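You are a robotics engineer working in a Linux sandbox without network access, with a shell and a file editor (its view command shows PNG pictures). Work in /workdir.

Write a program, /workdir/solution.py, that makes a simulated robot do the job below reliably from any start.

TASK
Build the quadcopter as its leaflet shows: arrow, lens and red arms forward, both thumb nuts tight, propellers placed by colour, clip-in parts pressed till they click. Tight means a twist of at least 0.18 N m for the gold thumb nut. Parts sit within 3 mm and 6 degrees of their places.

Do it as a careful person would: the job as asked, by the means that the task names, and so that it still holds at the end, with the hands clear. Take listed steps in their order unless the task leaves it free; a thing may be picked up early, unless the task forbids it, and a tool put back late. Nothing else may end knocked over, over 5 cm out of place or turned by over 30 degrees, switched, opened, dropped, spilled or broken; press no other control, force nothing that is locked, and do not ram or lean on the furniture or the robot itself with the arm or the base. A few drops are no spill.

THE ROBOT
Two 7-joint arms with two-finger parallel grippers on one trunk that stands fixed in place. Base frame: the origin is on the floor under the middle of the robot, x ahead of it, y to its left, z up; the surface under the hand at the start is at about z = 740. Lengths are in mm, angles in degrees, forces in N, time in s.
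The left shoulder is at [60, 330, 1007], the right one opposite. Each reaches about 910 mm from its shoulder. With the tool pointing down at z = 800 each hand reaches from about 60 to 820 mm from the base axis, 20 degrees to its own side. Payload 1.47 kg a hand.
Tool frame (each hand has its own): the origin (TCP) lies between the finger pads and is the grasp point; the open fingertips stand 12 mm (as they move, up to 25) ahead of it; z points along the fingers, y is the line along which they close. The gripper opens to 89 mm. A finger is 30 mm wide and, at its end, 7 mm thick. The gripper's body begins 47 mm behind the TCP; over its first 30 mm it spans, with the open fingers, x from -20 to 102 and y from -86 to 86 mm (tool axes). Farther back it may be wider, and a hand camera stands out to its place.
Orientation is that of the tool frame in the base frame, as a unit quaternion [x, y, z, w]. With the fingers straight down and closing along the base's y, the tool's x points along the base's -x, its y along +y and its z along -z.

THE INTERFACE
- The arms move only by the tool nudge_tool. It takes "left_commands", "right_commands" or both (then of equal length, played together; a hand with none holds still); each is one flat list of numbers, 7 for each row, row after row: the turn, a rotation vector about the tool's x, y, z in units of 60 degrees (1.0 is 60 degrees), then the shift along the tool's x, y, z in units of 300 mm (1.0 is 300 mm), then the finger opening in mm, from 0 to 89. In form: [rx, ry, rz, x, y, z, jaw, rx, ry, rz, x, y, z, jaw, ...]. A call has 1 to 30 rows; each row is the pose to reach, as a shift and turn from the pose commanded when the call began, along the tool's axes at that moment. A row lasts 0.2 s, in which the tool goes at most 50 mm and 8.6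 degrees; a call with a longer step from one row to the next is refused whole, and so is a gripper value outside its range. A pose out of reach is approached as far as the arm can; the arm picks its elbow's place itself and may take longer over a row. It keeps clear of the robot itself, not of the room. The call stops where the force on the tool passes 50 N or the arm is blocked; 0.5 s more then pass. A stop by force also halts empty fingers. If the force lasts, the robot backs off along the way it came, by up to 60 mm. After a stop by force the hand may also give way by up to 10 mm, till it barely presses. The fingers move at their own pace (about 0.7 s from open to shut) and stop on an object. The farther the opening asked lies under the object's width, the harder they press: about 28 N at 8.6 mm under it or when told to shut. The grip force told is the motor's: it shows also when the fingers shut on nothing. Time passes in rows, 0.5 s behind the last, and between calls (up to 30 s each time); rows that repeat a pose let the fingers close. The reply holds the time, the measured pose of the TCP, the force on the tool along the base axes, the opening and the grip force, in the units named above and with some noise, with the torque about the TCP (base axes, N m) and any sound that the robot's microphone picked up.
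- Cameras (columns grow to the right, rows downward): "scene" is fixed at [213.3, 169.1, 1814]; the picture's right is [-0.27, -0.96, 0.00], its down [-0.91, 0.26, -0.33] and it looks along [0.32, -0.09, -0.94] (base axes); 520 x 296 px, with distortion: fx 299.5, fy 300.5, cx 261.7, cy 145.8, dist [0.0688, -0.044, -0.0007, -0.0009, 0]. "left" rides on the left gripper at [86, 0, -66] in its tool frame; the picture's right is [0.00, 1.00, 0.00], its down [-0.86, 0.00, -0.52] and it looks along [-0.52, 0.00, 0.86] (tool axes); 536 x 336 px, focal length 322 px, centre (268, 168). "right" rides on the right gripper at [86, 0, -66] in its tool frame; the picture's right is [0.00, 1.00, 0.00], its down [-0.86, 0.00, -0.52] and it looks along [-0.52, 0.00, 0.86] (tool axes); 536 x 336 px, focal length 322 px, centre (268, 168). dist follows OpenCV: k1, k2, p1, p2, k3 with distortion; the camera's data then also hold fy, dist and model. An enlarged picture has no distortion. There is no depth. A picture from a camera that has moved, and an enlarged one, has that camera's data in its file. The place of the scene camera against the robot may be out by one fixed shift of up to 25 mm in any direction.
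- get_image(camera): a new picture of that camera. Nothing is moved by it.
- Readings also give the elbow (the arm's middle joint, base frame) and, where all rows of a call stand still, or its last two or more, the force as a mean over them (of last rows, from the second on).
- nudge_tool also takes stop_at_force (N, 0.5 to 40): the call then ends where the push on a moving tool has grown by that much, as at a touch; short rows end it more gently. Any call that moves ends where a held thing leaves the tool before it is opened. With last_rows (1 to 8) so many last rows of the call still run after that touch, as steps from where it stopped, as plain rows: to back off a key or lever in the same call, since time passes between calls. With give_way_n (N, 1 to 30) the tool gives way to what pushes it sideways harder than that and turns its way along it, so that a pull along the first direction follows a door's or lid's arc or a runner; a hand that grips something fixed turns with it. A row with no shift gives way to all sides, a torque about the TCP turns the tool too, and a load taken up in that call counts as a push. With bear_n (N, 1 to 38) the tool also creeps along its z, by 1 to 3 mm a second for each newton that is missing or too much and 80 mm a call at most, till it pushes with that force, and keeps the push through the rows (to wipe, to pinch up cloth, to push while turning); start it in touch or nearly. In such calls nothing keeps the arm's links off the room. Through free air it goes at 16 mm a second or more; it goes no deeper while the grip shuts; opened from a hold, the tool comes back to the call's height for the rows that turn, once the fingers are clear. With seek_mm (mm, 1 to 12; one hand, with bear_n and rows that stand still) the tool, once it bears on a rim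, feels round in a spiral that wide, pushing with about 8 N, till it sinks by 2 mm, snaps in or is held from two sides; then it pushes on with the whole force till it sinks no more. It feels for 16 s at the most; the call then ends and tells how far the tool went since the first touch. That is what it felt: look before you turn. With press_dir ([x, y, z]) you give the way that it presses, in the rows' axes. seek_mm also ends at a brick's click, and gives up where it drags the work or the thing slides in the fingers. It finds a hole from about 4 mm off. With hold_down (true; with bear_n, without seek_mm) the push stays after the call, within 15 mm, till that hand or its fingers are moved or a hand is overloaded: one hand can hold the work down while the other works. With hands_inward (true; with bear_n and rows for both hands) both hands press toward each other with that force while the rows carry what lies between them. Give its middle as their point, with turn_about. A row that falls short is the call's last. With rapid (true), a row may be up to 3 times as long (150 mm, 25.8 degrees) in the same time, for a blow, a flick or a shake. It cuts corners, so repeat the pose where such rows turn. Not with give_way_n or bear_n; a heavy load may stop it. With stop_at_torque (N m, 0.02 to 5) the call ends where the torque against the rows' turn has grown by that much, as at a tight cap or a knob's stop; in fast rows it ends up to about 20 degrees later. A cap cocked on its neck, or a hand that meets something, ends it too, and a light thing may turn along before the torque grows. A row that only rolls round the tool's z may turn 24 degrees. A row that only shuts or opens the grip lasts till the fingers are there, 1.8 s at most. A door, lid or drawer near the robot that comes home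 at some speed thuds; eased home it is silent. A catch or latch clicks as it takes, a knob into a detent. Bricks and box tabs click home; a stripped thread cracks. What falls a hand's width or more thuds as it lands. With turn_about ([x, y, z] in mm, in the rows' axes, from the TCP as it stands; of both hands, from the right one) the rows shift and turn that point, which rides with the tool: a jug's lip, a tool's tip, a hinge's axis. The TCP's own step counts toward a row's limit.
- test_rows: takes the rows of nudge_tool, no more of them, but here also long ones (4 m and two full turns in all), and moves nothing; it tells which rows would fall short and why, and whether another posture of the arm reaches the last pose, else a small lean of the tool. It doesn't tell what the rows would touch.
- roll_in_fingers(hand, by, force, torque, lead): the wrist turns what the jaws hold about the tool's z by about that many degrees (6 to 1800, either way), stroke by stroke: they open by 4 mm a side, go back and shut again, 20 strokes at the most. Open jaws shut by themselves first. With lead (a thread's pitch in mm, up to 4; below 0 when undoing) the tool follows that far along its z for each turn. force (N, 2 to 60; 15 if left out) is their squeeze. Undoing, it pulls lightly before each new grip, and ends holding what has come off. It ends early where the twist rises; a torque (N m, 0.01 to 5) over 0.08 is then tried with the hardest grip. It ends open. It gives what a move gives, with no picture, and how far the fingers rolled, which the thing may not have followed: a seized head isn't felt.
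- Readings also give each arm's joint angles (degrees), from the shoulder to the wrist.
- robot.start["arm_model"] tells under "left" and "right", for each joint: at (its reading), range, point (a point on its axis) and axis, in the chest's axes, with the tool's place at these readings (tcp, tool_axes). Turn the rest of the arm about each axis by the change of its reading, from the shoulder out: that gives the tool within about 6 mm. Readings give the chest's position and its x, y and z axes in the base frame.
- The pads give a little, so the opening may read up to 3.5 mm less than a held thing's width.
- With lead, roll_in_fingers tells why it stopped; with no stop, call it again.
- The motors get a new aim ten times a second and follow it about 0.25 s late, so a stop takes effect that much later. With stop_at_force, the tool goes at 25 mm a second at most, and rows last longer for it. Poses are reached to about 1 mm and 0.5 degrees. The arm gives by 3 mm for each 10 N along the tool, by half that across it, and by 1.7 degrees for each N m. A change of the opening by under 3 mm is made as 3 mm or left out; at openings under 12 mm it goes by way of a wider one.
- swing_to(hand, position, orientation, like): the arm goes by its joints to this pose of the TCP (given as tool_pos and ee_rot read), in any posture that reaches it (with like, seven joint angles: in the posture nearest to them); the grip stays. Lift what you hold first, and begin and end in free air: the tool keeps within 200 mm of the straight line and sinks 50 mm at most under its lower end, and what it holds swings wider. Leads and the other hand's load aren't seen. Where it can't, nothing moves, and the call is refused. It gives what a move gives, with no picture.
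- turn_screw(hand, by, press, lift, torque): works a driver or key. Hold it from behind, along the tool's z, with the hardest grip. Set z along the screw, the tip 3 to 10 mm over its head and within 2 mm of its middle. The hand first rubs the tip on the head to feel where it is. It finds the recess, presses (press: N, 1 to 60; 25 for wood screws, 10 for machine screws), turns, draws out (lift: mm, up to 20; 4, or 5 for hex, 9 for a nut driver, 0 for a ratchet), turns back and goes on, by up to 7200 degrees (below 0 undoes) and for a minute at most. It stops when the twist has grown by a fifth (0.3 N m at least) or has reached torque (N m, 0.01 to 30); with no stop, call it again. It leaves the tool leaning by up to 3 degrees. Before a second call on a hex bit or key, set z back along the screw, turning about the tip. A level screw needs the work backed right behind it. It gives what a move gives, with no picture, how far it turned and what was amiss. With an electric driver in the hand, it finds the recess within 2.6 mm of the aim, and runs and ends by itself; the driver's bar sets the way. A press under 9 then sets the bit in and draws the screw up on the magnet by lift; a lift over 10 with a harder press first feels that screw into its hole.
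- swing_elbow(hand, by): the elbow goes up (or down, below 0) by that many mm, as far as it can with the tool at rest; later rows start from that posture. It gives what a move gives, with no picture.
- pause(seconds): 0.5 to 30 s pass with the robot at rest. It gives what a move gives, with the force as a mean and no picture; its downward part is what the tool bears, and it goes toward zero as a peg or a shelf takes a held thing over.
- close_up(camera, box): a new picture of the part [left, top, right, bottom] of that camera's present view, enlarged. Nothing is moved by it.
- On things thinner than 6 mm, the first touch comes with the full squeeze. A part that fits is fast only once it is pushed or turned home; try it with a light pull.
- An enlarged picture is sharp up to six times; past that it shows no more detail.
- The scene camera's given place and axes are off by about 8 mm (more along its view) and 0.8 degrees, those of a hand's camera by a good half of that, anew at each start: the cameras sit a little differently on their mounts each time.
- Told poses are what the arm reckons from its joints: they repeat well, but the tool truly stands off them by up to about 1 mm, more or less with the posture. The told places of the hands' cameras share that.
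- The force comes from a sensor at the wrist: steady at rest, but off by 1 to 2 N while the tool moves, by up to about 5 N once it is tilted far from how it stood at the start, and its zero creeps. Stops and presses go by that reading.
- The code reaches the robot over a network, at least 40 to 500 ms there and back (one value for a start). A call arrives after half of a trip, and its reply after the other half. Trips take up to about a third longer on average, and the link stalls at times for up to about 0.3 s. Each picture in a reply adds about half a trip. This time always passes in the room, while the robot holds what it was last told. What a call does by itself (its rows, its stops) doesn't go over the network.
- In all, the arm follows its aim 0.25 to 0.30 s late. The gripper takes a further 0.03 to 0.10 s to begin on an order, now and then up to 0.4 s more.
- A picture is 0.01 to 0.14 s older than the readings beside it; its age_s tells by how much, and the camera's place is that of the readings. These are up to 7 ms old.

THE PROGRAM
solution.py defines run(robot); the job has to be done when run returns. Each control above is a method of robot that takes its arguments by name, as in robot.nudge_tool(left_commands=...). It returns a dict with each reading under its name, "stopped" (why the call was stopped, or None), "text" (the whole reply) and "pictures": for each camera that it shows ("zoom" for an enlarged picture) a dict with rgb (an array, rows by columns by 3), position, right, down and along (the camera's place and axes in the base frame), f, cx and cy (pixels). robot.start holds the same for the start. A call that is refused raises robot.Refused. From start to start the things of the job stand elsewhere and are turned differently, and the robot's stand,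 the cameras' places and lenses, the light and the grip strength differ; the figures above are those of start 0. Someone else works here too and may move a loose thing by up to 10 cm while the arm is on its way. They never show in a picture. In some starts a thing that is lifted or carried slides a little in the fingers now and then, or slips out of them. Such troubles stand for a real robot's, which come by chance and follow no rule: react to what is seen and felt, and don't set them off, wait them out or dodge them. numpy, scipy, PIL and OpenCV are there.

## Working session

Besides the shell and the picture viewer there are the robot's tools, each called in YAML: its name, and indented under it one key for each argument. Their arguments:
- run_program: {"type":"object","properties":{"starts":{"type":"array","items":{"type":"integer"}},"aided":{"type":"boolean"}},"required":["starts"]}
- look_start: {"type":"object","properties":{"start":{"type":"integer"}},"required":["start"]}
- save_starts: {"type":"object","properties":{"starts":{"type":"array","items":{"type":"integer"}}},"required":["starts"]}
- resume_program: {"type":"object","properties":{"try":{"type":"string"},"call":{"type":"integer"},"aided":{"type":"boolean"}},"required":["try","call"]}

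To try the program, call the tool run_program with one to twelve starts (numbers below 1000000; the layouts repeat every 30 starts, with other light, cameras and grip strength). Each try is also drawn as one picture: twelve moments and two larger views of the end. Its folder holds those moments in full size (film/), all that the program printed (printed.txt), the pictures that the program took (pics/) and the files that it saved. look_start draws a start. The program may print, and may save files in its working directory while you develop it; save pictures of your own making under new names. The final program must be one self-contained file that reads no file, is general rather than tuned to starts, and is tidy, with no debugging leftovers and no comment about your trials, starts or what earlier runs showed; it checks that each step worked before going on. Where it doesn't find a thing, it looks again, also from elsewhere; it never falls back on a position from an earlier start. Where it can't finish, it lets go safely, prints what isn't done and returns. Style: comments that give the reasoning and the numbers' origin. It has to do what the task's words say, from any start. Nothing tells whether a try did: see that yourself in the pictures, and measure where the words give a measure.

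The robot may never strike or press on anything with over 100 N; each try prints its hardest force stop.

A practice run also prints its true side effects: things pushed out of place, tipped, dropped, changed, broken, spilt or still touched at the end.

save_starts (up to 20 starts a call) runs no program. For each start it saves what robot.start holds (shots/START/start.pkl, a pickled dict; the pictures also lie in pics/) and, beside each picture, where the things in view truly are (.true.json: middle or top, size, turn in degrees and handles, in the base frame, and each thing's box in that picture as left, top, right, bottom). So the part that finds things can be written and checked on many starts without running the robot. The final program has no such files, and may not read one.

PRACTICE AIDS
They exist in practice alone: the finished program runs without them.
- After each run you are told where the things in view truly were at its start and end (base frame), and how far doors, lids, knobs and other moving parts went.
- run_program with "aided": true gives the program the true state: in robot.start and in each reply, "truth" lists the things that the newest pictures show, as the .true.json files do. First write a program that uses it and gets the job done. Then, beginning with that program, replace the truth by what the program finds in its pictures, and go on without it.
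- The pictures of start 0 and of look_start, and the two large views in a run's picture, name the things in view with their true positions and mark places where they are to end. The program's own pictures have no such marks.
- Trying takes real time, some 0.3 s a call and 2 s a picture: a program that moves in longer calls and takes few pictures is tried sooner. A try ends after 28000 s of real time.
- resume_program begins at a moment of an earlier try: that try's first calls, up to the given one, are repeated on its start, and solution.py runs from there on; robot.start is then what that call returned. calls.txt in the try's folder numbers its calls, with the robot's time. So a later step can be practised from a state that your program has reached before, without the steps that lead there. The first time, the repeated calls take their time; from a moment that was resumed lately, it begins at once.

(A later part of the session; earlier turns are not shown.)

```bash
    def meeting_place(self, giver, given, taker, taken):
        """A pose of the part before the chest at which both hands come from their own sides."""
        left, right = (given, taken) if giver.side > 0 else (taken, given)
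        apart, mean = unit(right[:3, 2] - left[:3, 2]), left[:3, 2] + right[:3, 2]
        level = swing(apart, Y)
        options = []
        for x, z in ((470, 1000), (540, 1000)):
            for angle in range(0, 360, 20):
                T = shift(x, 0, z) @ turn(Y, angle) @ level
                postures = [hand.arm.posture(T @ tool @ shift(z=-back))
                            for hand, tool in ((giver, given), (taker, taken)) for back in (0, APPROACH)]
                if all(joints is not None for joints in postures):
                    ease = sum(np.abs(joints[[4, 6]]).sum() for joints in postures) / 600 + (T[:3, :3] @ mean)[2]
                    options.append((ease, len(options), T))
        return min(options)[2] if options else None

    def handover(self, thing, step):
        """A pick after which the other hand can take the part over."""
        tried = []
        for pick in itertools.islice(self.picks(thing, self.rig.hands), 300):
            like = [old for old in tried if old.pinch is pick.grasp.pinch or not thing.kind.folds and old.pinch.width == pick.grasp.pinch.width]
            if len(like) < 6:
                tried.append(pick.grasp)
                if self.meeting(pick.hand, thing, pick.grasp.T, pick.grasp.pinch.width, step):
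                    return pick
        return None

    def site(self):
        """Where to build: a pose of the hub at which both hands reach all four motors, and what lies in its way."""
        bench, hub = self.bench, self.bench.hub
        spine = np.array([carry(turn(Z, a), (r, 0, 0)) for a in range(45, 360, 90) for r in range(0, 151, 15)]
                         + [(0, y, 0) for y in range(-105, 106, 15)])
        motors = spine[10:44:11]
        trees = [(thing, cKDTree(carry(thing.T, thing.kind.shape.probes)[:, :2])) for thing in bench.things if thing is not hub]
        places = [pose((*hub.T[:2, 3], bench.level)) @ turn(Z, heading(hub.T[:3, 0]))]
        places += [shift(x, y, bench.level) @ turn(Z, yaw)
                   for x in range(340, 561, 20) for y in range(-120, 121, 20) for yaw in range(0, 180, 15)]
        points = np.array([carry(T, spine)[:, :2] for T in places])
        ends = np.array([carry(T, motors)[:, :2] for T in places])
        stretch = np.max([norm(ends - hand.shoulder[:2]).max(1) for hand in self.rig.hands], axis=0)
        cost = np.where((stretch < 700) & (points[..., 0].min(1) > BENCH_EDGE + 20), stretch / 200, np.inf)
        cost[0] -= 0.5
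        spare = {thing: tree.query(points)[0].min(1) for thing, tree in trees}
        for thing, distance in spare.items():
            # An arm's motor is 16 mm in radius, and the fingers beside an arm reach out 30 mm.
            cost += np.where(distance < 28, 100, 0) if thing.kind in BOARDS else 3 * (distance < 40) + ramp(distance, 70, 40)
        best = int(np.argmin(cost))
        return places[best], best > 0, [thing for thing in spare if thing.kind not in BOARDS and spare[thing][best] < 40]
EOF
cat > src/g_handling.py <<'EOF'


# ---------------------------------------------------------------------------
# Moving about, looking and handling
# ---------------------------------------------------------------------------
class Load:
    """A thing in the fingers: its pose in the tool frame, and the pinch by which it is held."""

    def __init__(self, thing, T, pinch):
        self.thing, self.T, self.pinch, self.share = thing, T, pinch, 0.0


class Worker:
    def __init__(self, robot):
        self.rig, self.bench = Rig(robot), Bench()
        self.planner = Planner(self.rig, self.bench)

    # -- moving about --

    def carried(self, hand):
        bodies = [(whole_hand(round(max(hand.opening, hand.jaw))), np.eye(4))]
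        return bodies + ([(hand.load.thing.kind.shape, hand.load.T)] if hand.load else [])

    def height(self, hand, T):
        return min(lowest(shape, T @ local) for shape, local in self.carried(hand)) - self.bench.level

    def slide(self, hand, T, slow=False):
        """A straight move that has to arrive; slow ones end at a touch."""
        reply = hand.follow([T], mm=12, stop_at_force=6) if slow else hand.follow([T], mm=30)
        if reply["stopped"] or gap(hand.tool, T)[0] > 3:
            raise Trouble(f"the {hand.name} hand didn't get where it was sent")

    def rise(self, hand):
        if self.height(hand, hand.tool) < CLEAR - 15:
            high = self.planner.above(hand, hand.tool, self.carried(hand))
            inward = unit((hand.shoulder - hand.tool[:3, 3]) * (1, 1, 0))
            hand.follow([high[0] if high else pose(CLEAR * (Z + 0.3 * inward)) @ hand.tool], mm=35)

    def swings_clear(self, hand, start, end):
        bodies = self.carried(hand)
        low = min(CLEAR - 20, self.height(hand, hand.arm.forward(start)[0]) - 5)
        for share in np.linspace(0, 1, 13)[1:-1]:
            T = hand.arm.forward(start + (end - start) * share)[0]
            if self.height(hand, T) < low or any(room(shape, T @ local, self.bench.leaflets) < 5 for shape, local in bodies):
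                return False
        return True

    def swing(self, hand, T, joints):
        """By the joints to a pose in free air: at once, or else by way of a high pose near the robot."""
        between = []
        for share in (0.5, 0, 1):
            bearing = hand.arm.bearing(hand.tool) * (1 - share) + hand.arm.bearing(T) * share
            roll = np.clip(hand.roll(hand.tool) * (1 - share) + hand.roll(T) * share, -150, 150)
            between.append(tool_at(hand.shoulder + carry(turn(Z, bearing), (460, 0, 10)), bearing + roll))
        for route in ([], between[:1], between[1:]):
            stops = [(P, hand.arm.posture(P)) for P in route] + [(T, joints)]
            postures = [hand.joints] + [posture for _, posture in stops]
            if all(self.swings_clear(hand, a, b) for a, b in zip(postures, postures[1:])):
                try:
                    for P, posture in stops:
                        if hand.swing_to(P, posture)["stopped"]:
                            raise Trouble(f"the {hand.name} arm was stopped on its way")
                    return
                except self.rig.robot.Refused:
                    continue
        raise Trouble(f"the {hand.name} arm found no way")

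    def travel(self, hand, T, alone=True):
        """Brings the tool to T through free air, having sent the other hand aside."""
        if alone:
            self.park(self.rig.other(hand))
        hand.parked = False
        high = self.planner.above(hand, T, self.carried(hand))
        if high is None:
            raise Trouble(f"a pose is out of the {hand.name} hand's reach")
        self.rise(hand)
        self.swing(hand, *high)
        if hand.load and hand.opening < hand.load.pinch.width / 2 - 1:
            raise Trouble(f"the {hand.load.thing.kind.name} slipped out of the fingers")
        if self.height(hand, T) < CLEAR - 1 or hand.jaw and abs(hand.opening - hand.jaw) > 3:
            self.slide(hand, T)

    def park(self, hand):
        if not hand.parked:
            self.travel(hand, tool_at((330, hand.side * 590, 1000), hand.side * 45), alone=False)
            hand.parked = True

    # -- looking --

    def viewpoints(self, hand, target, wishes):
        """For each wished (distance, roll, pitch) of the camera, the nearest pose that the hand can take."""
        bodies, poses = self.carried(hand), []
        changes = sorted(((d, r, p) for d in (0, 50, 110) for r in range(-180, 180, 30) for p in (0, -12, 12, 25)),
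                         key=lambda c: c[0] / 2 + abs(c[1]) / 2 + abs(c[2]))
        for distance, roll, pitch in wishes:
            for d, r, p in changes:
                T = viewpoint(target, distance + d, heading(target - hand.shoulder) + roll + r, pitch + p)
                if (self.height(hand, T) > CLEAR - 1 and all(gap(T, other)[1] > 20 for other in poses)
                        and self.planner.above(hand, T, bodies)):
                    poses.append(T)
                    break
        return poses

    def picture_of(self, hand, points, *subjects):
        picture = hand.picture(points)
        picture.blockers = self.bench.hiders(*subjects)
        if hand.load and hand.load.thing not in subjects:
            picture.hands.append((hand.load.thing.kind.shape, picture.tool @ hand.load.T))
        return picture

    def views(self, hand, thing, wishes, margin=12):
        points = np.vstack([carry(thing.T, thing.kind.shape.points) + margin * v for v in (X, -X, Y, -Y)])
        pictures = []
        for T in self.viewpoints(hand, thing.middle, wishes):
            self.travel(hand, T)
            pictures.append(self.picture_of(hand, points, thing))
        if not pictures:
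            raise Trouble(f"the {hand.name} camera can't get near the {thing.kind.name}")
        return pictures

    def nearest_hand(self, point):
        return min(self.rig.hands, key=lambda hand: norm(point - hand.shoulder) - 120 * (not hand.parked))

    def overview(self, spots, distance=430):
        """Pictures from straight above these spots."""
        pictures = {hand: [] for hand in self.rig.hands}
        for x, y in spots:
            target = np.array([x, y, self.bench.level])
            hand = self.rig.left if y > 0 else self.rig.right
            for T in self.viewpoints(hand, target, [(distance, -heading(target - hand.shoulder), 0)]):
                self.travel(hand, T)
                pictures[hand].append(hand.picture())
        return pictures

    def locate(self, thing, hand):
        """A close look at a loose thing from two sides. Forgets it where it isn't there."""
        kind, bench = thing.kind, self.bench
        distance = 175 + 0.5 * kind.shape.radius
        pictures = self.views(hand, thing, [(distance, -45, 22), (distance, 45, 38)])
        fit = fit_pose(kind.shape, thing.T, pictures, stiffness(6, 5), (5, 3, 1.5, 1))
        fit.merit = fit.share * np.sqrt(fit.matched)
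        if fit.share < 0.65 or len(kind.rests) > 1 and kind not in (RED_ARM, WHITE_ARM):
            hidden = cover(pictures[0], pictures[0].hands + pictures[0].blockers, 2)
            floor = max(bench.floor(thing.middle), lowest(kind.shape, thing.T) - 3)
            other = recognise(kind, pictures, thing.middle, 25, floor, hidden, kind.rests)
            fit = other if other and other.merit > fit.merit else fit
        if fit.share < 0.42 or fit.matched < 3 * kind.shape.radius:
            if not thing.seen:
                bench.duds.append((kind, thing.middle))
            bench.things.remove(thing)
            raise Trouble(f"the {kind.name} isn't where it was seen")
        thing.T, thing.seen = fit.T, True
        return pictures

    # -- handling --

    def close_on(self, hand, thing, grasp):
        """Shuts the fingers, which draws the part to their middle."""
        pinch = grasp.pinch
        hand.set_jaw(0)
        if not pinch.width - 4.5 < hand.opening < pinch.width + 4.5 or hand.opening < 0.8:
            return False
        T = inv(hand.tool) @ thing.T
        middle, across = carry(T, pinch.middle), T[:3, :3] @ pinch.across
        hand.load = Load(thing, shift(y=-middle[1]) @ turned_about(T, middle, swing(across, Y * np.sign(across[1]))), pinch)
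        return True

    def check_load(self, hand, picture=None):
        """Measures how the held part sits in the fingers; it may have slid or turned between the pads."""
        load, shape = hand.load, hand.load.thing.kind.shape
        if hand.opening < load.pinch.width / 2 - 1 or hand.opening < 0.8:
            raise Trouble(f"the {load.thing.kind.name} slipped out of the fingers")
        picture = picture or hand.picture(carry(hand.tool @ load.T, shape.points))
        picture.blockers = []
        # The pads leave a part free along x and z and about y, and hold it in the other ways.
        R, (a, b, c) = load.T[:3, :3], load.pinch.middle
        lever = np.block([[R, np.zeros((3, 3))], [R @ [[0, c, -b], [-c, 0, a], [b, -a, 0]], R]])
        prior = lever.T @ stiffness((1.2, 2.5, 1.2), (1.2, 0.5, 1.2)) @ lever / (1 if load.pinch.firm else 9)
        fit = fit_pose(shape, picture.tool @ load.T, [picture], prior, (2.5, 1.5, 1, 0.7))
        if fit.share < max(0.55, 0.8 * load.share):
            middle = carry(load.T, load.pinch.middle)
            for x, z, angle in itertools.product((0, -5, 5), (0, -4, 4), (0, -14, 14)):
                T = picture.tool @ shift(x, 0, z) @ turned_about(load.T, middle, turn(Y, angle))
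                other = fit_pose(shape, T, [picture], prior / 4, (4, 2.5, 1.5, 0.7))
                fit = other if other.matched * other.share > 1.25 * fit.matched * fit.share else fit
        if fit.share > 0.35:
            load.T, load.share = inv(picture.tool) @ fit.T, fit.share
        return fit.share > 0.35

    def take(self, pick, pictures):
        """Makes a planned grasp and lifts the thing."""
        hand, thing, grasp, shape = pick.hand, pick.thing, pick.grasp, pick.thing.kind.shape
        hand.jaw = grasp.opening(pick.spare)
        self.travel(hand, thing.T @ grasp.T @ shift(z=-APPROACH))
        picture = self.picture_of(hand, carry(thing.T, shape.points), thing)
        if fit_pose(shape, thing.T, [picture], stiffness(2, 1.5), (2.5, 1.5, 1)).share < 0.33:
            raise Trouble(f"the {thing.kind.name} no longer lies as it did")
        thing.T = fit_pose(shape, thing.T, pictures + [picture], stiffness(2, 2), (2, 1, 0.7)).T
        goal = thing.T @ grasp.T
        hand.follow([goal @ shift(z=-APPROACH + 8), goal], mm=10, stop_at_force=5)
        if gap(hand.tool, goal)[0] > 2.5 or not self.close_on(hand, thing, grasp):
            self.planner.failed.append(goal)
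            self.let_go(hand, hand.opening if hand.jaw == 0 else grasp.pinch.width)
            raise Trouble(f"the fingers didn't close on the {thing.kind.name} as they should")
        self.bench.things.remove(thing)
        # Straight up at first, off any peg.
        lifted = shift(z=22) @ hand.tool
        if hand.arm.posture(lifted) is not None:
            hand.follow([lifted], mm=8, stop_at_force=30)
        self.rise(hand)
        if thing.kind is not HUB and not self.check_load(hand):
            raise Trouble(f"the {thing.kind.name} doesn't sit in the fingers as it should")

    def let_go(self, hand, width):
        """Opens a little, then draws back along the fingers."""
        hand.set_jaw(width + 9)
        hand.load = None
        hand.follow([hand.tool @ shift(z=-30), hand.tool @ shift(z=-APPROACH)], mm=15)

    def put_down(self, hand, T):
        """Lowers the held thing until it touches down at T, and leaves it there."""
        load = hand.load
        goal = T @ inv(load.T)
        self.travel(hand, shift(z=60) @ goal)
        hand.follow([shift(z=-6) @ goal], mm=8, stop_at_force=3.5)
        load.thing.T = hand.tool @ load.T
        if lowest(load.thing.kind.shape, load.thing.T) - self.bench.level > 12:
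            self.bench.kept_free.append(load.thing.body)
            raise Trouble(f"something lies where the {load.thing.kind.name} was to be put down")
        self.bench.things.append(load.thing)
        self.let_go(hand, hand.opening)

    def lay_aside(self, hand, step=None):
        load = hand.load
        T = self.planner.rest_for(hand, load.thing, inv(load.T), load.pinch.width, load.thing.kind.rests, step)
        if T is None:
            raise Trouble(f"there is no place to put the {load.thing.kind.name} down")
        self.put_down(hand, T)

    def hand_over(self, giver, step):
        """The other hand takes the part from another side; returns that hand."""
        load, taker = giver.load, self.rig.other(giver)
        thing, shape = load.thing, load.thing.kind.shape
        meeting = self.planner.meeting(giver, thing, inv(load.T), load.pinch.width, step)
        if meeting is None:
            raise Trouble(f"the {thing.kind.name} can't be handed over")
        grasp, T = meeting
        self.travel(giver, T @ inv(load.T))
        self.check_load(giver)
        thing.T = giver.tool @ load.T
        taker.jaw = grasp.opening(6)
        self.travel(taker, thing.T @ grasp.T @ shift(z=-APPROACH - 60), alone=False)
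        self.slide(taker, thing.T @ grasp.T @ shift(z=-30))
        picture = taker.picture(carry(thing.T, shape.points))
        picture.hands.append((fingers(round(giver.opening)), giver.tool))
        fit = fit_pose(shape, thing.T, [picture], stiffness(2, 1.2), (3, 2, 1, 0.7))
        thing.T = fit.T if fit.share > 0.35 else thing.T
        taker.follow([thing.T @ grasp.T @ shift(z=-18), thing.T @ grasp.T], mm=6, stop_at_force=3)
        taken = gap(taker.tool, thing.T @ grasp.T)[0] < 3 and self.close_on(taker, thing, grasp)
        leaver = giver if taken else taker
        self.let_go(leaver, load.pinch.width if taken else grasp.pinch.width)
        leaver.follow([leaver.tool @ shift(z=-60)])
        self.park(leaver)
        if not taken or not self.check_load(taker):
            raise Trouble(f"handing the {thing.kind.name} over went wrong")
        return taker
EOF
cat > src/h_job.py <<'EOF'


# ---------------------------------------------------------------------------
# The job
# ---------------------------------------------------------------------------
class Step:
    """One part to mount.

    seat: its pose in the hub's frame. entry: how far over the seat it first meets what guides it.
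    push: the force that takes it home. lean: how far the tool may lean meanwhile.
    """

    def __init__(self, name, kind, seat, entry, push, lean=45):
        self.name, self.kind, self.entry, self.push, self.lean = name, kind, entry, push, lean
        turns = kind.folds or 24
        self.seats = [seat @ turn(Z, 360 * k / turns) for k in range(turns)]


CORNERS = {"front right": 45, "front left": 135, "rear left": 225, "rear right": 315}
# In the leaflet's order.
STEPS = (
    [Step("flight controller", CONTROLLER, shift(z=12), 5.3, 30, 25)]
    + [Step(corner + " arm", RED_ARM if "front" in corner else WHITE_ARM, turn(Z, angle) @ shift(100), 17, 8, 25)
       for corner, angle in CORNERS.items()]
    + [Step("top plate", PLATE, shift(z=34), 14.5, 8, 25)]
    + [Step(end + " thumb nut", NUT, shift(0, y, 37), 11.5, 5, 0) for end, y in (("front", 56), ("rear", -56))]
    + [Step("battery", BATTERY, shift(z=37), 11, 30, 25), Step("GPS mast", MAST, shift(0, -87, 12), 21, 30, 70),
       Step("nose camera", CAMERA, shift(0, 90, 12), 9.5, 30, 25)]
    + [Step(corner + " propeller", kind, turn(Z, CORNERS[corner]) @ shift(150, 0, 52.4) @ turn(Z, 90), 9.6, 30, 25)
       for corner, kind in (("front right", ORANGE), ("rear left", ORANGE), ("front left", GREEN), ("rear right", GREEN))])

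# Spots over which six pictures, each about 720 by 450 mm, cover the bench; and others between them.
FIRST_LOOKS = [(420, 350), (740, 380), (720, 40), (480, -20), (420, -350), (740, -380)]
SECOND_LOOKS = [(x, y) for y, xs in ((450, (380, 600, 800)), (170, (760, 560, 340)),
                                     (-170, (340, 560, 760)), (-480, (800, 600, 380))) for x in xs]


class Builder(Worker):
    def get_to_know(self):
        """Surveys the bench and calibrates both cameras on the hub plate."""
        bench = self.bench
        by_hand = self.overview(FIRST_LOOKS)
        for hand, pictures in by_hand.items():
            hand.grey = bench_grey(pictures)
            for picture in pictures:
                picture.balance(hand.grey)
        pictures = sum(by_hand.values(), [])
        bench.find_leaflets(pictures)
        bench.take_stock(pictures, [HUB], together=False)
        if not bench.all_of(HUB):
            bench.take_stock(sum(self.overview(SECOND_LOOKS, 330).values(), []), [HUB], together=False)
        if not bench.all_of(HUB):
            raise Trouble("the hub plate is nowhere to be seen")
        for hand in (self.rig.right, self.rig.left):
            views = self.views(hand, bench.hub, [(330, -110, 22), (210, -50, 30), (230, 10, 12), (420, 60, 15), (220, 120, 30)])
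            hand.correction, T, count, _ = calibrate(views, HUB.shape, bench.hub.T)
            if count < 3:
                raise Trouble("the hub plate didn't show clearly enough")
            bench.move_hub(T)
            hand.level = T[2, 3]
            for picture in by_hand[hand]:
                picture.camera = picture.told @ hand.correction
        bench.level = np.mean([hand.level for hand in self.rig.hands])
        bench.leaflets = []
        bench.find_leaflets(pictures)
        bench.take_stock(pictures, BOARDS + PARTS)

    def settle_hub(self):
        """Draws the hub plate to where both hands reach all of the finished quadcopter."""
        bench, planner = self.bench, self.planner
        site, move, in_the_way = planner.site()
        bench.kept_free = [(step.kind.shape, site @ step.seats[0]) for step in STEPS] + [(HUB.shape, site)]
        for thing in in_the_way:
            pictures = self.locate(thing, self.nearest_hand(thing.middle))
            pick = planner.relay(thing, None, thing.kind.rests)
            if pick is None:
                raise Trouble(f"the {thing.kind.name} can't be moved out of the way")
            self.take(pick, pictures)
            self.lay_aside(pick.hand)
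        if move:
            hub = bench.hub
            for pick in itertools.islice(planner.picks(hub, self.rig.hands), 40):
                goals = sorted((site, site @ turn(Z, 180)), key=lambda T: abs(pick.hand.roll(T @ pick.grasp.T)))
                goals = [T for T in goals if planner.can_set(pick.hand, T @ pick.grasp.T, pick.grasp.pinch.width, hub)]
                if goals:
                    self.take(pick, [])
                    self.put_down(pick.hand, goals[0])
                    self.find_hub(pick.hand)
                    return
            raise Trouble("the hub plate can't be taken")

    def fit_hub(self, pictures, mm=2.0):
        """The hub lies flat on the bench: only its place and heading are open."""
        hub = self.bench.hub
        T = pose((*hub.T[:2, 3], self.bench.level)) @ turn(Z, heading(hub.T[:3, 0]))
        return fit_pose(HUB.shape, T, pictures, stiffness((0.25, 0.25, mm), (mm, mm, 0.8)), (2 * mm, mm, 1, 0.7))

    def find_hub(self, hand):
        pictures = self.views(hand, self.bench.hub, [(260, 0, 18)])
        fit = self.fit_hub(pictures, 4)
        if fit.share < 0.4:
            raise Trouble("the hub plate isn't where it was")
        self.bench.move_hub(fit.T)

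    def fetch(self, step):
        """Ends with a part in a hand, held so that it can go to its seat; returns that hand."""
        bench, planner, kind = self.bench, self.planner, step.kind
        for _ in range(5):
            if not bench.loose(kind):
                raise Trouble(f"no {kind.name} is in sight")
            plans = {thing: planner.direct(thing, step, self.rig.hands) for thing in bench.loose(kind)}
            thing = min(plans, key=lambda thing: (plans[thing].cost if plans[thing] else 50) - 100 * thing.seen)
            pictures = self.locate(thing, plans[thing].hand if plans[thing] else self.nearest_hand(thing.middle))
            direct = planner.direct(thing, step, self.rig.hands)
            relay = None if direct and direct.cost < 5 else planner.relay(thing, step, kind.rests[:1])
            if relay and direct and (thing.laid or relay.cost > direct.cost - 1):
                relay = None
            pick = relay or direct or planner.handover(thing, step)
            if pick is None:
                pick = relay = planner.relay(thing, step, kind.rests)
            if pick is None:
                raise Trouble(f"the fingers can't get at the {kind.name}")
            self.take(pick, pictures)
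            hand = pick.hand if pick in (relay, direct) else self.hand_over(pick.hand, step)
            if pick is not relay and self.seat_of(hand, step) is not None:
                return hand
            self.lay_aside(hand, step)
            thing.laid = True
        raise Trouble(f"no good hold was found on the {kind.name}")

    def seat_of(self, hand, step):
        """The seat to which the held part can go as it is held, or None."""
        tool, pinch = inv(hand.load.T), hand.load.pinch
        if not pinch.firm or lean_of(tool) > step.lean + (4 if step.kind is NUT else 12):
            return None
        return self.planner.seat_for(hand, tool, pinch.width, step.seats)

    def aim(self, hand, step, seat):
        """Looks at the held part and its seat in one picture, so that the camera's errors cancel."""
        bench, load = self.bench, hand.load
        aside = (bench.hub.T @ seat @ inv(load.T))[:3, 1] * (28 if step.kind in (ORANGE, GREEN) else 0)
        hover = pose(aside + Z * max(step.entry + 14, 45 - seat[2, 3])) @ bench.hub.T @ seat @ inv(load.T)
        if gap(hand.tool, hover)[0] < 60:
            self.slide(hand, hover)
        else:
            self.travel(hand, hover)
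        picture = hand.picture()
        self.check_load(hand, picture)
        picture.hands.append((step.kind.shape, picture.tool @ load.T))
        base = bench.hub
        if step.kind in (ORANGE, GREEN):
            base = min(bench.all_of(RED_ARM) + bench.all_of(WHITE_ARM), key=lambda arm: norm(arm.seat[:2, 3] - seat[:2, 3]))
        elif step.kind is BATTERY:
            base = bench.all_of(PLATE)[0]
        picture.blockers = bench.hiders(base)
        if base is bench.hub:
            fit = self.fit_hub([picture])
        else:
            fit = fit_pose(base.kind.shape, base.T, [picture], stiffness((0.4, 0.4, 1.5), (2, 2, 0.8)), (4, 2, 1, 0.7))
        if fit.share < 0.35:
            raise Trouble("the quadcopter isn't where it was")
        hand.tool = picture.tool
        if base is bench.hub:
            bench.move_hub(fit.T)
            return fit.T @ seat
        return fit.T @ inv(base.nominal) @ seat

    def insert(self, hand, step):
        """Takes the held part to its seat and presses it home."""
        seat = self.seat_of(hand, step)
        for attempt in range(3):
            T = self.aim(hand, step, seat)
            goal = T @ inv(hand.load.T)
            hand.follow([shift(z=step.entry + 12) @ goal, shift(z=step.entry + 4) @ goal], mm=8, stop_at_force=5)
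            self.probe(hand, step, T)
            break
        thing = hand.load.thing
        thing.T, thing.nominal = hand.tool @ hand.load.T, seat
        thing.seat = seat
        self.bench.things.append(thing)
        if step.kind is NUT:
            self.screw(hand, thing, T)
        self.let_go(hand, hand.load.pinch.width)
        self.verify(hand, thing)

    def verify(self, hand, thing):
        bench = self.bench
        self.rise(hand)
        picture = self.picture_of(hand, None, bench.hub)
        bench.move_hub(self.fit_hub([picture]).T)
        picture.blockers = bench.hiders(thing)
        fit = fit_pose(thing.kind.shape, thing.T, [picture], stiffness(2, 2), (3, 2, 1, 0.7))
        return fit


def run(robot):
    builder = Builder(robot)
    builder.get_to_know()
    builder.settle_hub()
    for step in STEPS:
        builder.insert(builder.fetch(step), step)
EOF
python3 - <<'EOF'
p='/workdir/src/a_geometry.py'; t=open(p).read()
t=t.replace("import functools\n","import functools\nimport heapq\nimport itertools\n").replace("from scipy.spatial import ConvexHull","from scipy.spatial import ConvexHull, cKDTree")
open(p,'w').write(t)
p='/workdir/src/d_motion.py'; t=open(p).read()
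t=t.replace("TRAVEL = TABLE + 170  # TCP height at which a carried mast (85 mm) still clears a built one\n","")
t=t.replace('''        self.jaw = 89.0
        self.load = None  # (kind, its pose in the tool frame) while something is held
''','''        self.jaw, self.load, self.parked = 89.0, None, False
''')
t=t.replace("        picture.data = data\n","")
t=t.replace('''    def call(self, control''','''    def other(self, hand):
        return self.right if hand is self.left else self.left

    def call(self, control''')
open(p,'w').write(t)
p='/workdir/src/e_bench.py'; t=open(p).read()
t=t.replace('''        self.seat = seat  # its pose in the hub's frame, once it is mounted
''','''        self.seat = seat  # its pose in the hub's frame, once it is mounted
        self.seen = self.laid = False  # whether it has been seen from near, and laid down by a hand
''')
t=t.replace('''        self.things, self.leaflets = [], []
''','''        self.things, self.leaflets = [], []
        self.kept_free = []  # (shape, pose) of places where nothing is to be put down
''')
t=t.replace('''    def take_stock(self, pictures, kinds):
        """Seeks all that is missing of these kinds in the pictures."""''','''    def take_stock(self, pictures, kinds, together=True):
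        """Seeks all that is missing of these kinds. Pictures agree only once the cameras are calibrated."""''')
t=t.replace("if other is not picture and other.shows(other.project(spot)[0], 5)]","if together and other is not picture and other.shows(other.project(spot)[0], 5)]")
t=t.replace("and -6 < lowest","and -20 < lowest")
open(p,'w').write(t)
EOF
cat > tools/dbg.py <<'EOF'
# ---- development wrapper: logs and pictures ----
import pickle,re,time,sys,os,traceback
np.set_printoptions(precision=1,suppress=True,linewidth=170)
LOGF=open('log.txt','w'); DEP=[0]; NOW=[0.0,0]; PN=[0]
def log(*a): print('%4.0f'%NOW[0],' '*DEP[0]+' '.join(map(str,a)),file=LOGF,flush=True)
def extra(r):
    return ' | '.join(l[:230] for l in r['text'].split('\n') if not re.match(r'(time|left_|right_|chest|truth|(left|right) joints allow)',l) and l.strip() and 'picture' not in l)
def show(T): return '%s y%.0f t%.0f'%(T[:3,3],heading(T[:3,0]),angle_between(T[:3,2],Z))
def rel(A,B):
    v=twist(inv(A)@B); return 'd%s r%s'%(v[3:],np.degrees(v[:3]))
SN={id(k.shape):k.name for k in PARTS+BOARDS}
def brief(v):
    if isinstance(v,Hand): return v.name
    if isinstance(v,Thing): return '%s@%s'%(v.kind.name,show(v.T))
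    if isinstance(v,(Step,Kind)): return v.name
    if isinstance(v,Pick): return 'Pick(%s w%.0f mid%s lean%.0f inpart%.0f roll%.0f spare%d cost%.1f)'%(v.hand.name,v.grasp.pinch.width,v.grasp.pinch.middle,lean_of(v.thing.T@v.grasp.T),lean_of(v.grasp.T),v.hand.roll(v.thing.T@v.grasp.T),v.spare,v.cost)
    if isinstance(v,np.ndarray) and v.shape==(4,4): return show(v)
    if isinstance(v,Fit): return 'Fit(%.2f)'%v.share
    if isinstance(v,tuple): return '('+', '.join(map(brief,v))+')'
    if isinstance(v,list): return '[%d]'%len(v)
    if isinstance(v,(bool,int,float,str,np.bool_)) or v is None: return str(v)
    return ''
_call=Rig.call
def call(self,control,**k):
    NOW[1]+=1
    try: r=_call(self,control,**k)
    except Exception as e:
        log('#%d'%NOW[1],control,'REFUSED',str(e)[:200]); raise
    NOW[0]=self.time; x=extra(r).replace('the force on the tool changed by as much as was asked; the commanded pose now lies on the row\'s line, as far along as the tool got','touch')
    if x and control not in('close_up','get_image'):
        h=self.left if 'left_commands' in k or k.get('hand')=='left' else self.right
        log('#%d'%NOW[1],control,x,'F',h.force,'open',h.opening)
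    if 'pictures' in r and r['pictures']: self.lastpic=list(r['pictures'].values())[0]
    return r
Rig.call=call
PICS=[]
_picture=Hand.picture
def picture(self,*a,**k):
    p=_picture(self,*a,**k); PN[0]+=1; p.n=PN[0]; p.drawn=[]
    pickle.dump(dict(data={k:v for k,v in self.rig.lastpic.items() if k!='rgb'},jpg=cv2.imencode('.png',p.raw)[1],correction=self.correction,grey=self.grey,opening=self.opening,hand=self.name),open('p%03d.pkl'%p.n,'wb'))
    return p
Hand.picture=picture
FITS=open('fits.pkl','wb'); QUIET=[0]
_fit=fit_pose
def pack(bodies): return [(SN.get(id(s)) or s.solids,T) for s,T in bodies]
def fit_pose(shape,T,pictures,prior,reaches=(4,2,1)):
    f=_fit(shape,T,pictures,prior,reaches)
    if not QUIET[0] and not (sys._getframe(1).f_code.co_name=='check_load' and reaches[0]==4):
        log('fit',SN[id(shape)],[p.n for p in pictures],'%.2f/%.0f'%(f.share,f.matched),rel(T,f.T))
        pickle.dump(dict(kind=SN[id(shape)],T=T,out=f.T,prior=prior,reaches=reaches,pics=[(p.n,p.camera,pack(p.hands),pack(p.blockers)) for p in pictures]),FITS); FITS.flush()
    return f
def quiet(fn,say=None):
    def w(*a,**k):
        QUIET[0]+=1
        try: r=fn(*a,**k)
        finally: QUIET[0]-=1
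        if say and not QUIET[0]: say(a,r)
        return r
    return w
recognise=quiet(recognise,lambda a,r:log('recognise',a[0].name,r and ('%.2f/%.0f'%(r.share,r.matched),show(r.T))))
calibrate=quiet(calibrate,lambda a,r:log('calibrate',[p.n for p in a[0]],rel(np.eye(4),r[0]),show(r[1]),r[2:]))
Bench.take_stock=quiet(Bench.take_stock,lambda a,r:log('stock',[p.n for p in a[1]],'; '.join('%s %s%s'%(t.kind.name,t.middle.round(),'%.2f'%t.fit.share if hasattr(t,'fit') else '') for t in a[0].things if t.seat is None and t.kind in a[2]),'MISSING',[k.name for k in a[2] if len(a[0].all_of(k))<k.count]))
def traced(cls,name,result=False,inner=False):
    fn=getattr(cls,name)
    def w(self,*a,**k):
        if QUIET[0]: return fn(self,*a,**k)
        t0=time.process_time(); s=name+'('+', '.join(filter(None,map(brief,a)))+')'
        if not result: log(s,'#%d'%NOW[1])
        DEP[0]+=1; QUIET[0]+=inner
        try: r=fn(self,*a,**k)
        except Trouble as e:
            if not hasattr(e,'logged'): e.logged=1; log('TROUBLE',e,'in',name)
            raise
        finally: DEP[0]-=1; QUIET[0]-=inner
        if result: log(name if len(s)>60 else s,'->',brief(r),'%.1fs'%(time.process_time()-t0) if time.process_time()-t0>1 else '')
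        return r
    setattr(cls,name,w)
for n in ('locate','take','put_down','hand_over','fetch','insert','aim','verify','settle_hub','find_hub','screw','recover','search','tighten','press_home','hold_hub','inspect'):
    if hasattr(Builder,n): traced(Builder,n)
for n in ('direct','relay','handover','site','meeting'): traced(Planner,n,True,True)
def snapshot(b,name):
    rig=b.rig
    st=dict(start={k:v for k,v in rig.robot.start.items() if k not in('pictures','text','truth')},calls=NOW[1],
        hands={h.name:(h.correction,h.grey,h.parked) for h in rig.hands},level=b.bench.level,leaflets=[s.solids for s,_ in b.bench.leaflets],
        things=[(t.kind.name,{k:v for k,v in t.__dict__.items() if k not in('kind','fit')}) for t in b.bench.things],kept=pack(b.bench.kept_free))
    st['start']['pictures']={k:dict(v,rgb=v['rgb'][:,:,:0]) for k,v in rig.robot.start['pictures'].items()}
    pickle.dump(st,open(name+'.pkl','wb'))
KN={k.name:k for k in PARTS+BOARDS}
class Fake:
    def __init__(s,robot,start): s.r=robot; s.start=start
    def __getattr__(s,n): return getattr(s.r,n)
def restore(robot,f):
    st=pickle.load(open(f,'rb')); b=Builder(Fake(robot,st['start'])); NOW[1]=st['calls']
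    if robot is not None: b.rig.call('pause',seconds=.5)
    for h in b.rig.hands: h.correction,h.grey,h.parked=st['hands'][h.name]; h.jaw=h.opening
    b.bench.level=st['level']; b.bench.leaflets=[(Shape(s),np.eye(4)) for s in st['leaflets']]
    b.bench.kept_free=[(KN[n].shape,T) for n,T in st['kept']]
    for n,d in st['things']:
        t=Thing(KN[n],None); t.__dict__.update(d); b.bench.things.append(t)
    return b
_fetch=Builder.fetch
def fetch(self,step):
    snapshot(self,'s%02d'%STEPS.index(step)); return _fetch(self,step)
Builder.fetch=fetch
_settle=Builder.settle_hub
def settle(self):
    snapshot(self,'s_hub'); return _settle(self)
Builder.settle_hub=settle
EOF
cat > tools/x5.py <<'EOF'
def probe(self,h,step,S):
    G=h.load.T; rig=self.rig; rig.call('pause',seconds=.5); f0=h.force.copy(); out=[]
    r=h.follow([S@shift(z=-4)@inv(G)],mm=3,stop_at_force=3)
    for k in range(30):
        e=inv(S)@h.tool@G; F=h.force-f0
        out.append('z%.1f F%.0f'%(e[2,3],F[2])+('*' if k and extra(r) else ''))
        if F[2]>step.push or e[2,3]<-5: break
        r=h.nudge([pose(-1.5*S[:3,2])@h.tool]*2)
    log('PROBE',', '.join(out),'| end',e[:3,3],F,h.opening)
Builder.probe=probe
def screw(self,h,thing,S):
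    for k in range(3):
        r=self.rig.call('roll_in_fingers',hand=h.name,by=1800,force=15,torque=0.3,lead=1.0)
        log('ROLL',(inv(S)@h.tool@h.load.T)[:3,3],r[h.name+'_torque'],r['stopped'])
        if 'twist' in r['text'] and 'no stop' not in r['text']: break
Builder.screw=screw
EOF
python3 tools/build.py tools/dbg.py tools/x5.py
```

```text
1931 lines
```

run_program:
  starts: [24]

```text
start 24: the program crashed; ended at 285 s after 164 calls; force stops 0; side effects: quad arm rear left is still touched; picture: runs/013_start24/film.png
truly, at the start (base frame, mm): quadcopter hub plate middle [522.0, 15.0, 764.0], turned 114.0 degrees; red motor arm middle [525.0, 175.0, 766.0], turned 148.0 degrees; red motor arm middle [601.0, 336.0, 779.0], turned 91.0 degrees; white motor arm middle [545.0, 335.0, 779.0], turned 91.0 degrees; white motor arm middle [657.0, 336.0, 779.0], turned 91.0 degrees; top plate middle [802.0, 402.0, 758.0], turned -4.0 degrees; orange push-on propeller middle [532.0, -322.0, 761.0], turned 5.0 degrees; green push-on propeller middle [631.0, -312.0, 761.0], turned 5.0 degrees; orange push-on propeller middle [681.0, -308.0, 761.0], turned 5.0 degrees; green push-on propeller middle [582.0, -317.0, 761.0], turned 5.0 degrees; flight controller middle [725.0, -49.0, 748.0], turned 34.0 degrees; gold thumb nut middle [699.0, -158.0, 751.0], turned 119.0 degrees; gold thumb nut middle [727.0, -332.0, 759.0], turned -45.0 degrees; clip-in battery middle [406.0, -155.0, 753.0], turned 20.0 degrees; nose camera middle [678.0, 54.0, 755.0], turned -51.0 degrees; gps mast middle [572.0, -135.0, 762.0], turned -5.0 degrees
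truly, at the end (base frame, mm): quadcopter hub plate middle [356.0, 21.0, 764.0], turned 90.0 degrees; red motor arm middle [289.0, 90.0, 771.0], turned 135.0 degrees; red motor arm middle [289.0, -49.0, 771.0], turned -135.0 degrees; white motor arm middle [545.0, 334.0, 887.0], turned 91.0 degrees; white motor arm middle [657.0, 336.0, 779.0], turned 91.0 degrees; top plate middle [802.0, 402.0, 758.0], turned -4.0 degrees; orange push-on propeller middle [532.0, -322.0, 761.0], turned 5.0 degrees; green push-on propeller middle [631.0, -312.0, 761.0], turned 5.0 degrees; orange push-on propeller middle [681.0, -308.0, 761.0], turned 5.0 degrees; green push-on propeller middle [582.0, -317.0, 761.0], turned 5.0 degrees; flight controller middle [359.0, 21.0, 759.0], turned 90.0 degrees; gold thumb nut middle [699.0, -158.0, 751.0], turned 119.0 degrees; gold thumb nut middle [727.0, -332.0, 759.0], turned -45.0 degrees; clip-in battery middle [406.0, -155.0, 753.0], turned 20.0 degrees; nose camera middle [678.0, 54.0, 755.0], turned -51.0 degrees; gps mast middle [572.0, -135.0, 762.0], turned -5.0 degrees
Traceback (most recent call last):
  File "solution.py", line 1803, in run
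    builder.insert(builder.fetch(step), step)
                   ~~~~~~~~~~~~~^^^^^^
  File "solution.py", line 1908, in fetch
    snapshot(self,'s%02d'%STEPS.index(step)); return _fetch(self,step)
                                                     ~~~~~~^^^^^^^^^^^
  File "solution.py", line 1875, in w
    try: r=fn(self,*a,**k)
           ~~^^^^^^^^^^^^^
  File "solution.py", line 1725, in fetch
    self.take(pick, pictures)
    ~~~~~~~~~^^^^^^^^^^^^^^^^
  File "solution.py", line 1875, in w
    try: r=fn(self,*a,**k)
           ~~^^^^^^^^^^^^^
  File "solution.py", line 1548, in take
    raise Trouble(f"the {thing.kind.name} doesn't sit in the fingers as it should")
<run_path>.Trouble: the white arm doesn't sit in the fingers as it should
```

```bash
cd /workdir; d=$(ls -d runs/*_start24 | tail -1); cut -c1-260 $d/log.txt
```

```text
  24 stock [1, 2, 3, 4, 5, 6] hub plate [527.  15. 758.]0.61 MISSING []
  40 calibrate [7, 8, 9, 10, 11] d[ 2.3  0.9 -6.4] r[-0.3 -0.2  0. ] [525.   14.6 738.1] y114 t0 (5, np.float64(0.7449374256065336))
  58 calibrate [12, 13, 14, 15, 16] d[1.8 3.6 2.4] r[-0.2  0.1 -0.3] [524.4  14.9 739.5] y114 t0 (5, np.float64(0.4872230824725842))
  58 stock [1, 2, 3, 4, 5, 6] hub plate [522.  14. 764.]0.61; arm board [624. 335. 749.]0.91; propeller board [ 670. -311.  753.]0.99; top plate [802. 401. 756.]0.95; red arm [525. 174. 765.]0.72; red arm [601. 335. 778.]0.65; white arm [656. 335. 779.]0.70; w
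  58 settle_hub() #35
  58  site() -> ([360.   20.  738.8] y90 t0, True, [0]) 
  58  take(Pick(right w80 mid[ 0.   0.  10.3] lean0 inpart0 roll-13 spare8 cost1.9), [0]) #35
  89   fit hub plate [17] 0.66/644 d[-0.2 -1.2 -1.3] r[-0.3  0.1  0.5]
  89   fit hub plate [17] 0.66/648 d[-0.2 -1.2 -1.3] r[-0.3  0.1  0.5]
  99  put_down(right, [360.   20.  738.8] y90 t0) #43
 105   #46 nudge_tool stopped in row 9 (right hand): touch F [-0.4 -0.2 -1.2] open 80.1
 108  find_hub(right) #48
 111   fit hub plate [18] 0.71/881 d[-0.2  0.5 -0.7] r[-0.1 -0.1  0.2]
 111 fetch(flight controller) #51
 111  direct -> Pick(right w32 mid[ 0.  0. 11.] lean2 inpart0 roll12 spare8 cost1.8) 
 111  locate(flight controller@[724.6 -49.8 739.1] y35 t2, right) #51
 119   fit flight controller [19, 20] 0.95/361 d[ 1.  -1.2  0.3] r[ 0.7  1.2 -1. ]
 119  direct -> Pick(right w32 mid[ 0.  0. 11.] lean1 inpart0 roll-79 spare8 cost2.0) 
 119  take(Pick(right w32 mid[ 0.  0. 11.] lean1 inpart0 roll-79 spare8 cost2.0), [2]) #55
 125   fit flight controller [21] 0.96/181 d[-0.2 -0.2 -0.5] r[-1.3  0.2  0. ]
 125   fit flight controller [19, 20, 21] 0.95/537 d[-0.1 -0.1 -0.2] r[-0.3  0.1  0. ]
 133   fit flight controller [22] 0.96/121 d[-0.  -0.6  0.2] r[-0.8  0.1  0.1]
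 133  direct -> Pick(right w32 mid[ 0.  0. 11.] lean0 inpart0 roll-9 spare8 cost1.4) 
 133  put_down(right, [ 390.  -280.   738.8] y90 t0) #63
 141   #66 nudge_tool stopped in row 9 (right hand): touch F [-0.7 -0.5  1.8] open 32.1
 143  direct -> Pick(right w32 mid[ 0.  0. 11.] lean0 inpart0 roll-8 spare8 cost1.4) 
 143  locate(flight controller@[ 389.2 -280.1  739.2] y90 t0, right) #68
 150   fit flight controller [23, 24] 0.94/359 d[-0.5  0.6 -0.1] r[-0.4 -0.1  0.3]
 150  direct -> Pick(right w32 mid[ 0.  0. 11.] lean1 inpart0 roll-8 spare8 cost1.4) 
 150  take(Pick(right w32 mid[ 0.  0. 11.] lean1 inpart0 roll-8 spare8 cost1.4), [2]) #73
 153   fit flight controller [25] 0.99/187 d[ 0.2 -0.1 -0.4] r[-0.5  0.1  0. ]
 153   fit flight controller [23, 24, 25] 0.93/531 d[-0.  -0.1 -0.2] r[-0.1  0.6  0.1]
 160   fit flight controller [26] 1.00/129 d[ 0.  -0.5  0.3] r[-0.4 -0.3  0.3]
 160 insert(right, flight controller) #81
 160  aim(right, flight controller, [ 0.  0. 12.] y0 t0) #81
 165   fit flight controller [27] 0.69/90 d[-0.1 -0.3  0.6] r[ 1.2  0.2 -0.1]
 165   fit hub plate [27] 0.58/398 d[ 0.2 -0.1 -0.9] r[-0.2 -0.1 -0.1]
 170  #87 nudge_tool stopped in row 5 (right hand): touch F [-0.1  0.1  1. ] open 32.1
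 179  #94 nudge_tool heard: snap F [-6.3 -7.4 21.9] open 32.1
 182  PROBE z2.2 F1, z2.1 F4, z2.2 F6, z2.2 F9, z2.1 F13, z2.1 F15, z2.0 F20, z1.0 F22*, z1.0 F24, z1.0 F26, z1.0 F31 | end [ 0.1 -1.   1. ] [ -7.8 -10.6  30.8] 32.1
 186  verify(right, flight controller@[360.9  20.1 751. ] y90 t0) #99
 187   fit hub plate [28] 0.59/509 d[ 0.   0.3 -0.7] r[-0.  -0.1  0.1]
 187   fit flight controller [28] 0.50/78 d[-0.1  0.3  1.5] r[ 1.2 -0.2  0.1]
 187 fetch(front right arm) #101
 187  direct -> Pick(left w18 mid[-16.   0.  27.] lean6 inpart0 roll-11 spare8 cost0.7) 
 187  direct -> Pick(left w18 mid[-16.   0.  27.] lean2 inpart0 roll-88 spare8 cost0.9) 
 187  locate(red arm@[521.3 177.3 734. ] y148 t6, left) #101
 195   fit red arm [29, 30] 0.89/787 d[-0.6  0.6  0.6] r[ 1.6  0.2 -0.3]
 195  direct -> Pick(left w18 mid[-16.   0.  27.] lean5 inpart0 roll-12 spare8 cost0.7) 
 195  take(Pick(left w18 mid[-16.   0.  27.] lean5 inpart0 roll-12 spare8 cost0.7), [2]) #106
 199   fit red arm [31] 0.88/352 d[-0.1 -0.1  0.1] r[-0.2 -0.   0. ]
 199   fit red arm [29, 30, 31] 0.89/1139 d[-0. -0. -0.] r[-0.1 -0.  -0. ]
 207   fit red arm [32] 0.96/148 d[-0.1 -0.2 -0.1] r[-0.2  0.   0.1]
 207 insert(left, front right arm) #114
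 207  aim(left, front right arm, [70.7 70.7  0. ] y45 t0) #114
 212   fit red arm [33] 0.94/148 d[-0.3  0.   0.1] r[-0.1  0.3  0.1]
 212   fit hub plate [33] 0.77/397 d[-0.4  0.5  0.3] r[ 0.  -0.  -0.4]
 218  #120 nudge_tool stopped in row 9 (left hand): touch F [-0.3  0.1  1.2] open 18.0
 221  PROBE z0.1 F1, z-0.1 F2, z-0.2 F5, z-0.3 F11 | end [-1.2  0.2 -0.3] [-2.3  3.1 11.2] 18.0
 224  verify(left, red arm@[289.1  89.4 738.9] y135 t0) #125
 226   fit hub plate [34] 0.80/411 d[ 0.  -0.   0.4] r[ 0. -0.  0.]
 226   fit red arm [34] 0.82/342 d[-0.2  0.   0.3] r[-0.3  0.1 -0.3]
 226 fetch(front left arm) #127
 226  direct -> Pick(left w18 mid[-16.   0.  27.] lean2 inpart0 roll-88 spare8 cost0.9) 
 226  locate(red arm@[599.5 336.9 746.7] y91 t2, left) #127
 233   fit red arm [35, 36] 0.74/555 d[-0.3 -1.7 -0. ] r[-2.1  0.4  0.3]
 233  direct -> Pick(left w18 mid[-16.   0.  27.] lean0 inpart0 roll-88 spare8 cost0.8) 
 233  take(Pick(left w18 mid[-16.   0.  27.] lean0 inpart0 roll-88 spare8 cost0.8), [2]) #131
 238   fit red arm [37] 0.83/333 d[-0.2 -0.4 -0. ] r[-0.3 -0.3 -0.1]
 238   fit red arm [35, 36, 37] 0.75/870 d[-0.1 -0.   0.1] r[ 0.1 -0.1 -0. ]
 245   fit red arm [38] 0.95/148 d[-0.2 -0.3  0.2] r[-0.4 -0.3  0.1]
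 245 insert(left, front left arm) #139
 245  aim(left, front left arm, [-70.7  70.7   0. ] y135 t0) #139
 252   fit red arm [39] 0.97/152 d[-0.3  0.   0. ] r[ 0.3  0.3 -0.2]
 252   fit hub plate [39] 0.66/337 d[-0.  -0.1  0.3] r[ 0.  0. -0.]
 258  #145 nudge_tool stopped in row 9 (left hand): touch F [-0.1 -0.8  0.5] open 18.0
 261  PROBE z0.3 F1, z0.1 F3, z0.1 F7, z-0.0 F11 | end [-0.4  0.2 -0. ] [-2.3  2.4 10.6] 18.0
 264  verify(left, red arm@[288.7 -50.9 739.1] y-135 t0) #150
 265   fit hub plate [40] 0.72/375 d[-0.  -0.1  0.4] r[ 0. -0. -0.]
 265   fit red arm [40] 0.91/377 d[0.2 0.8 0.3] r[0.  0.2 0.4]
 265 fetch(rear left arm) #152
 265  direct -> Pick(left w18 mid[-16.   0.  27.] lean9 inpart0 roll92 spare8 cost1.3) 
 265  direct -> Pick(left w18 mid[-16.   0.  27.] lean2 inpart0 roll93 spare8 cost0.8) 
 265  locate(white arm@[543.5 335.7 747.3] y91 t2, left) #152
 273   fit white arm [41, 42] 0.40/304 d[-0.4  3.5 -1. ] r[5.6 0.9 0.8]
 273   recognise white arm ('0.47/306', '[542.7 335.4 746.5] y91 t4')
 273  direct -> Pick(left w18 mid[-16.   0.  27.] lean4 inpart0 roll92 spare8 cost1.0) 
 273  take(Pick(left w18 mid[-16.   0.  27.] lean4 inpart0 roll92 spare8 cost1.0), [2]) #156
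 277   fit white arm [43] 0.80/241 d[0.9 0.3 1.1] r[ 0.4  0.5 -0.1]
 277   fit white arm [41, 42, 43] 0.60/608 d[ 0.1 -2.   0.3] r[-3.8  0.4  0.1]
 284   fit white arm [44] 0.30/48 d[0.4 0.  0.1] r[-0.1  0.1  0. ]
 284   TROUBLE the white arm doesn't sit in the fingers as it should in take
```

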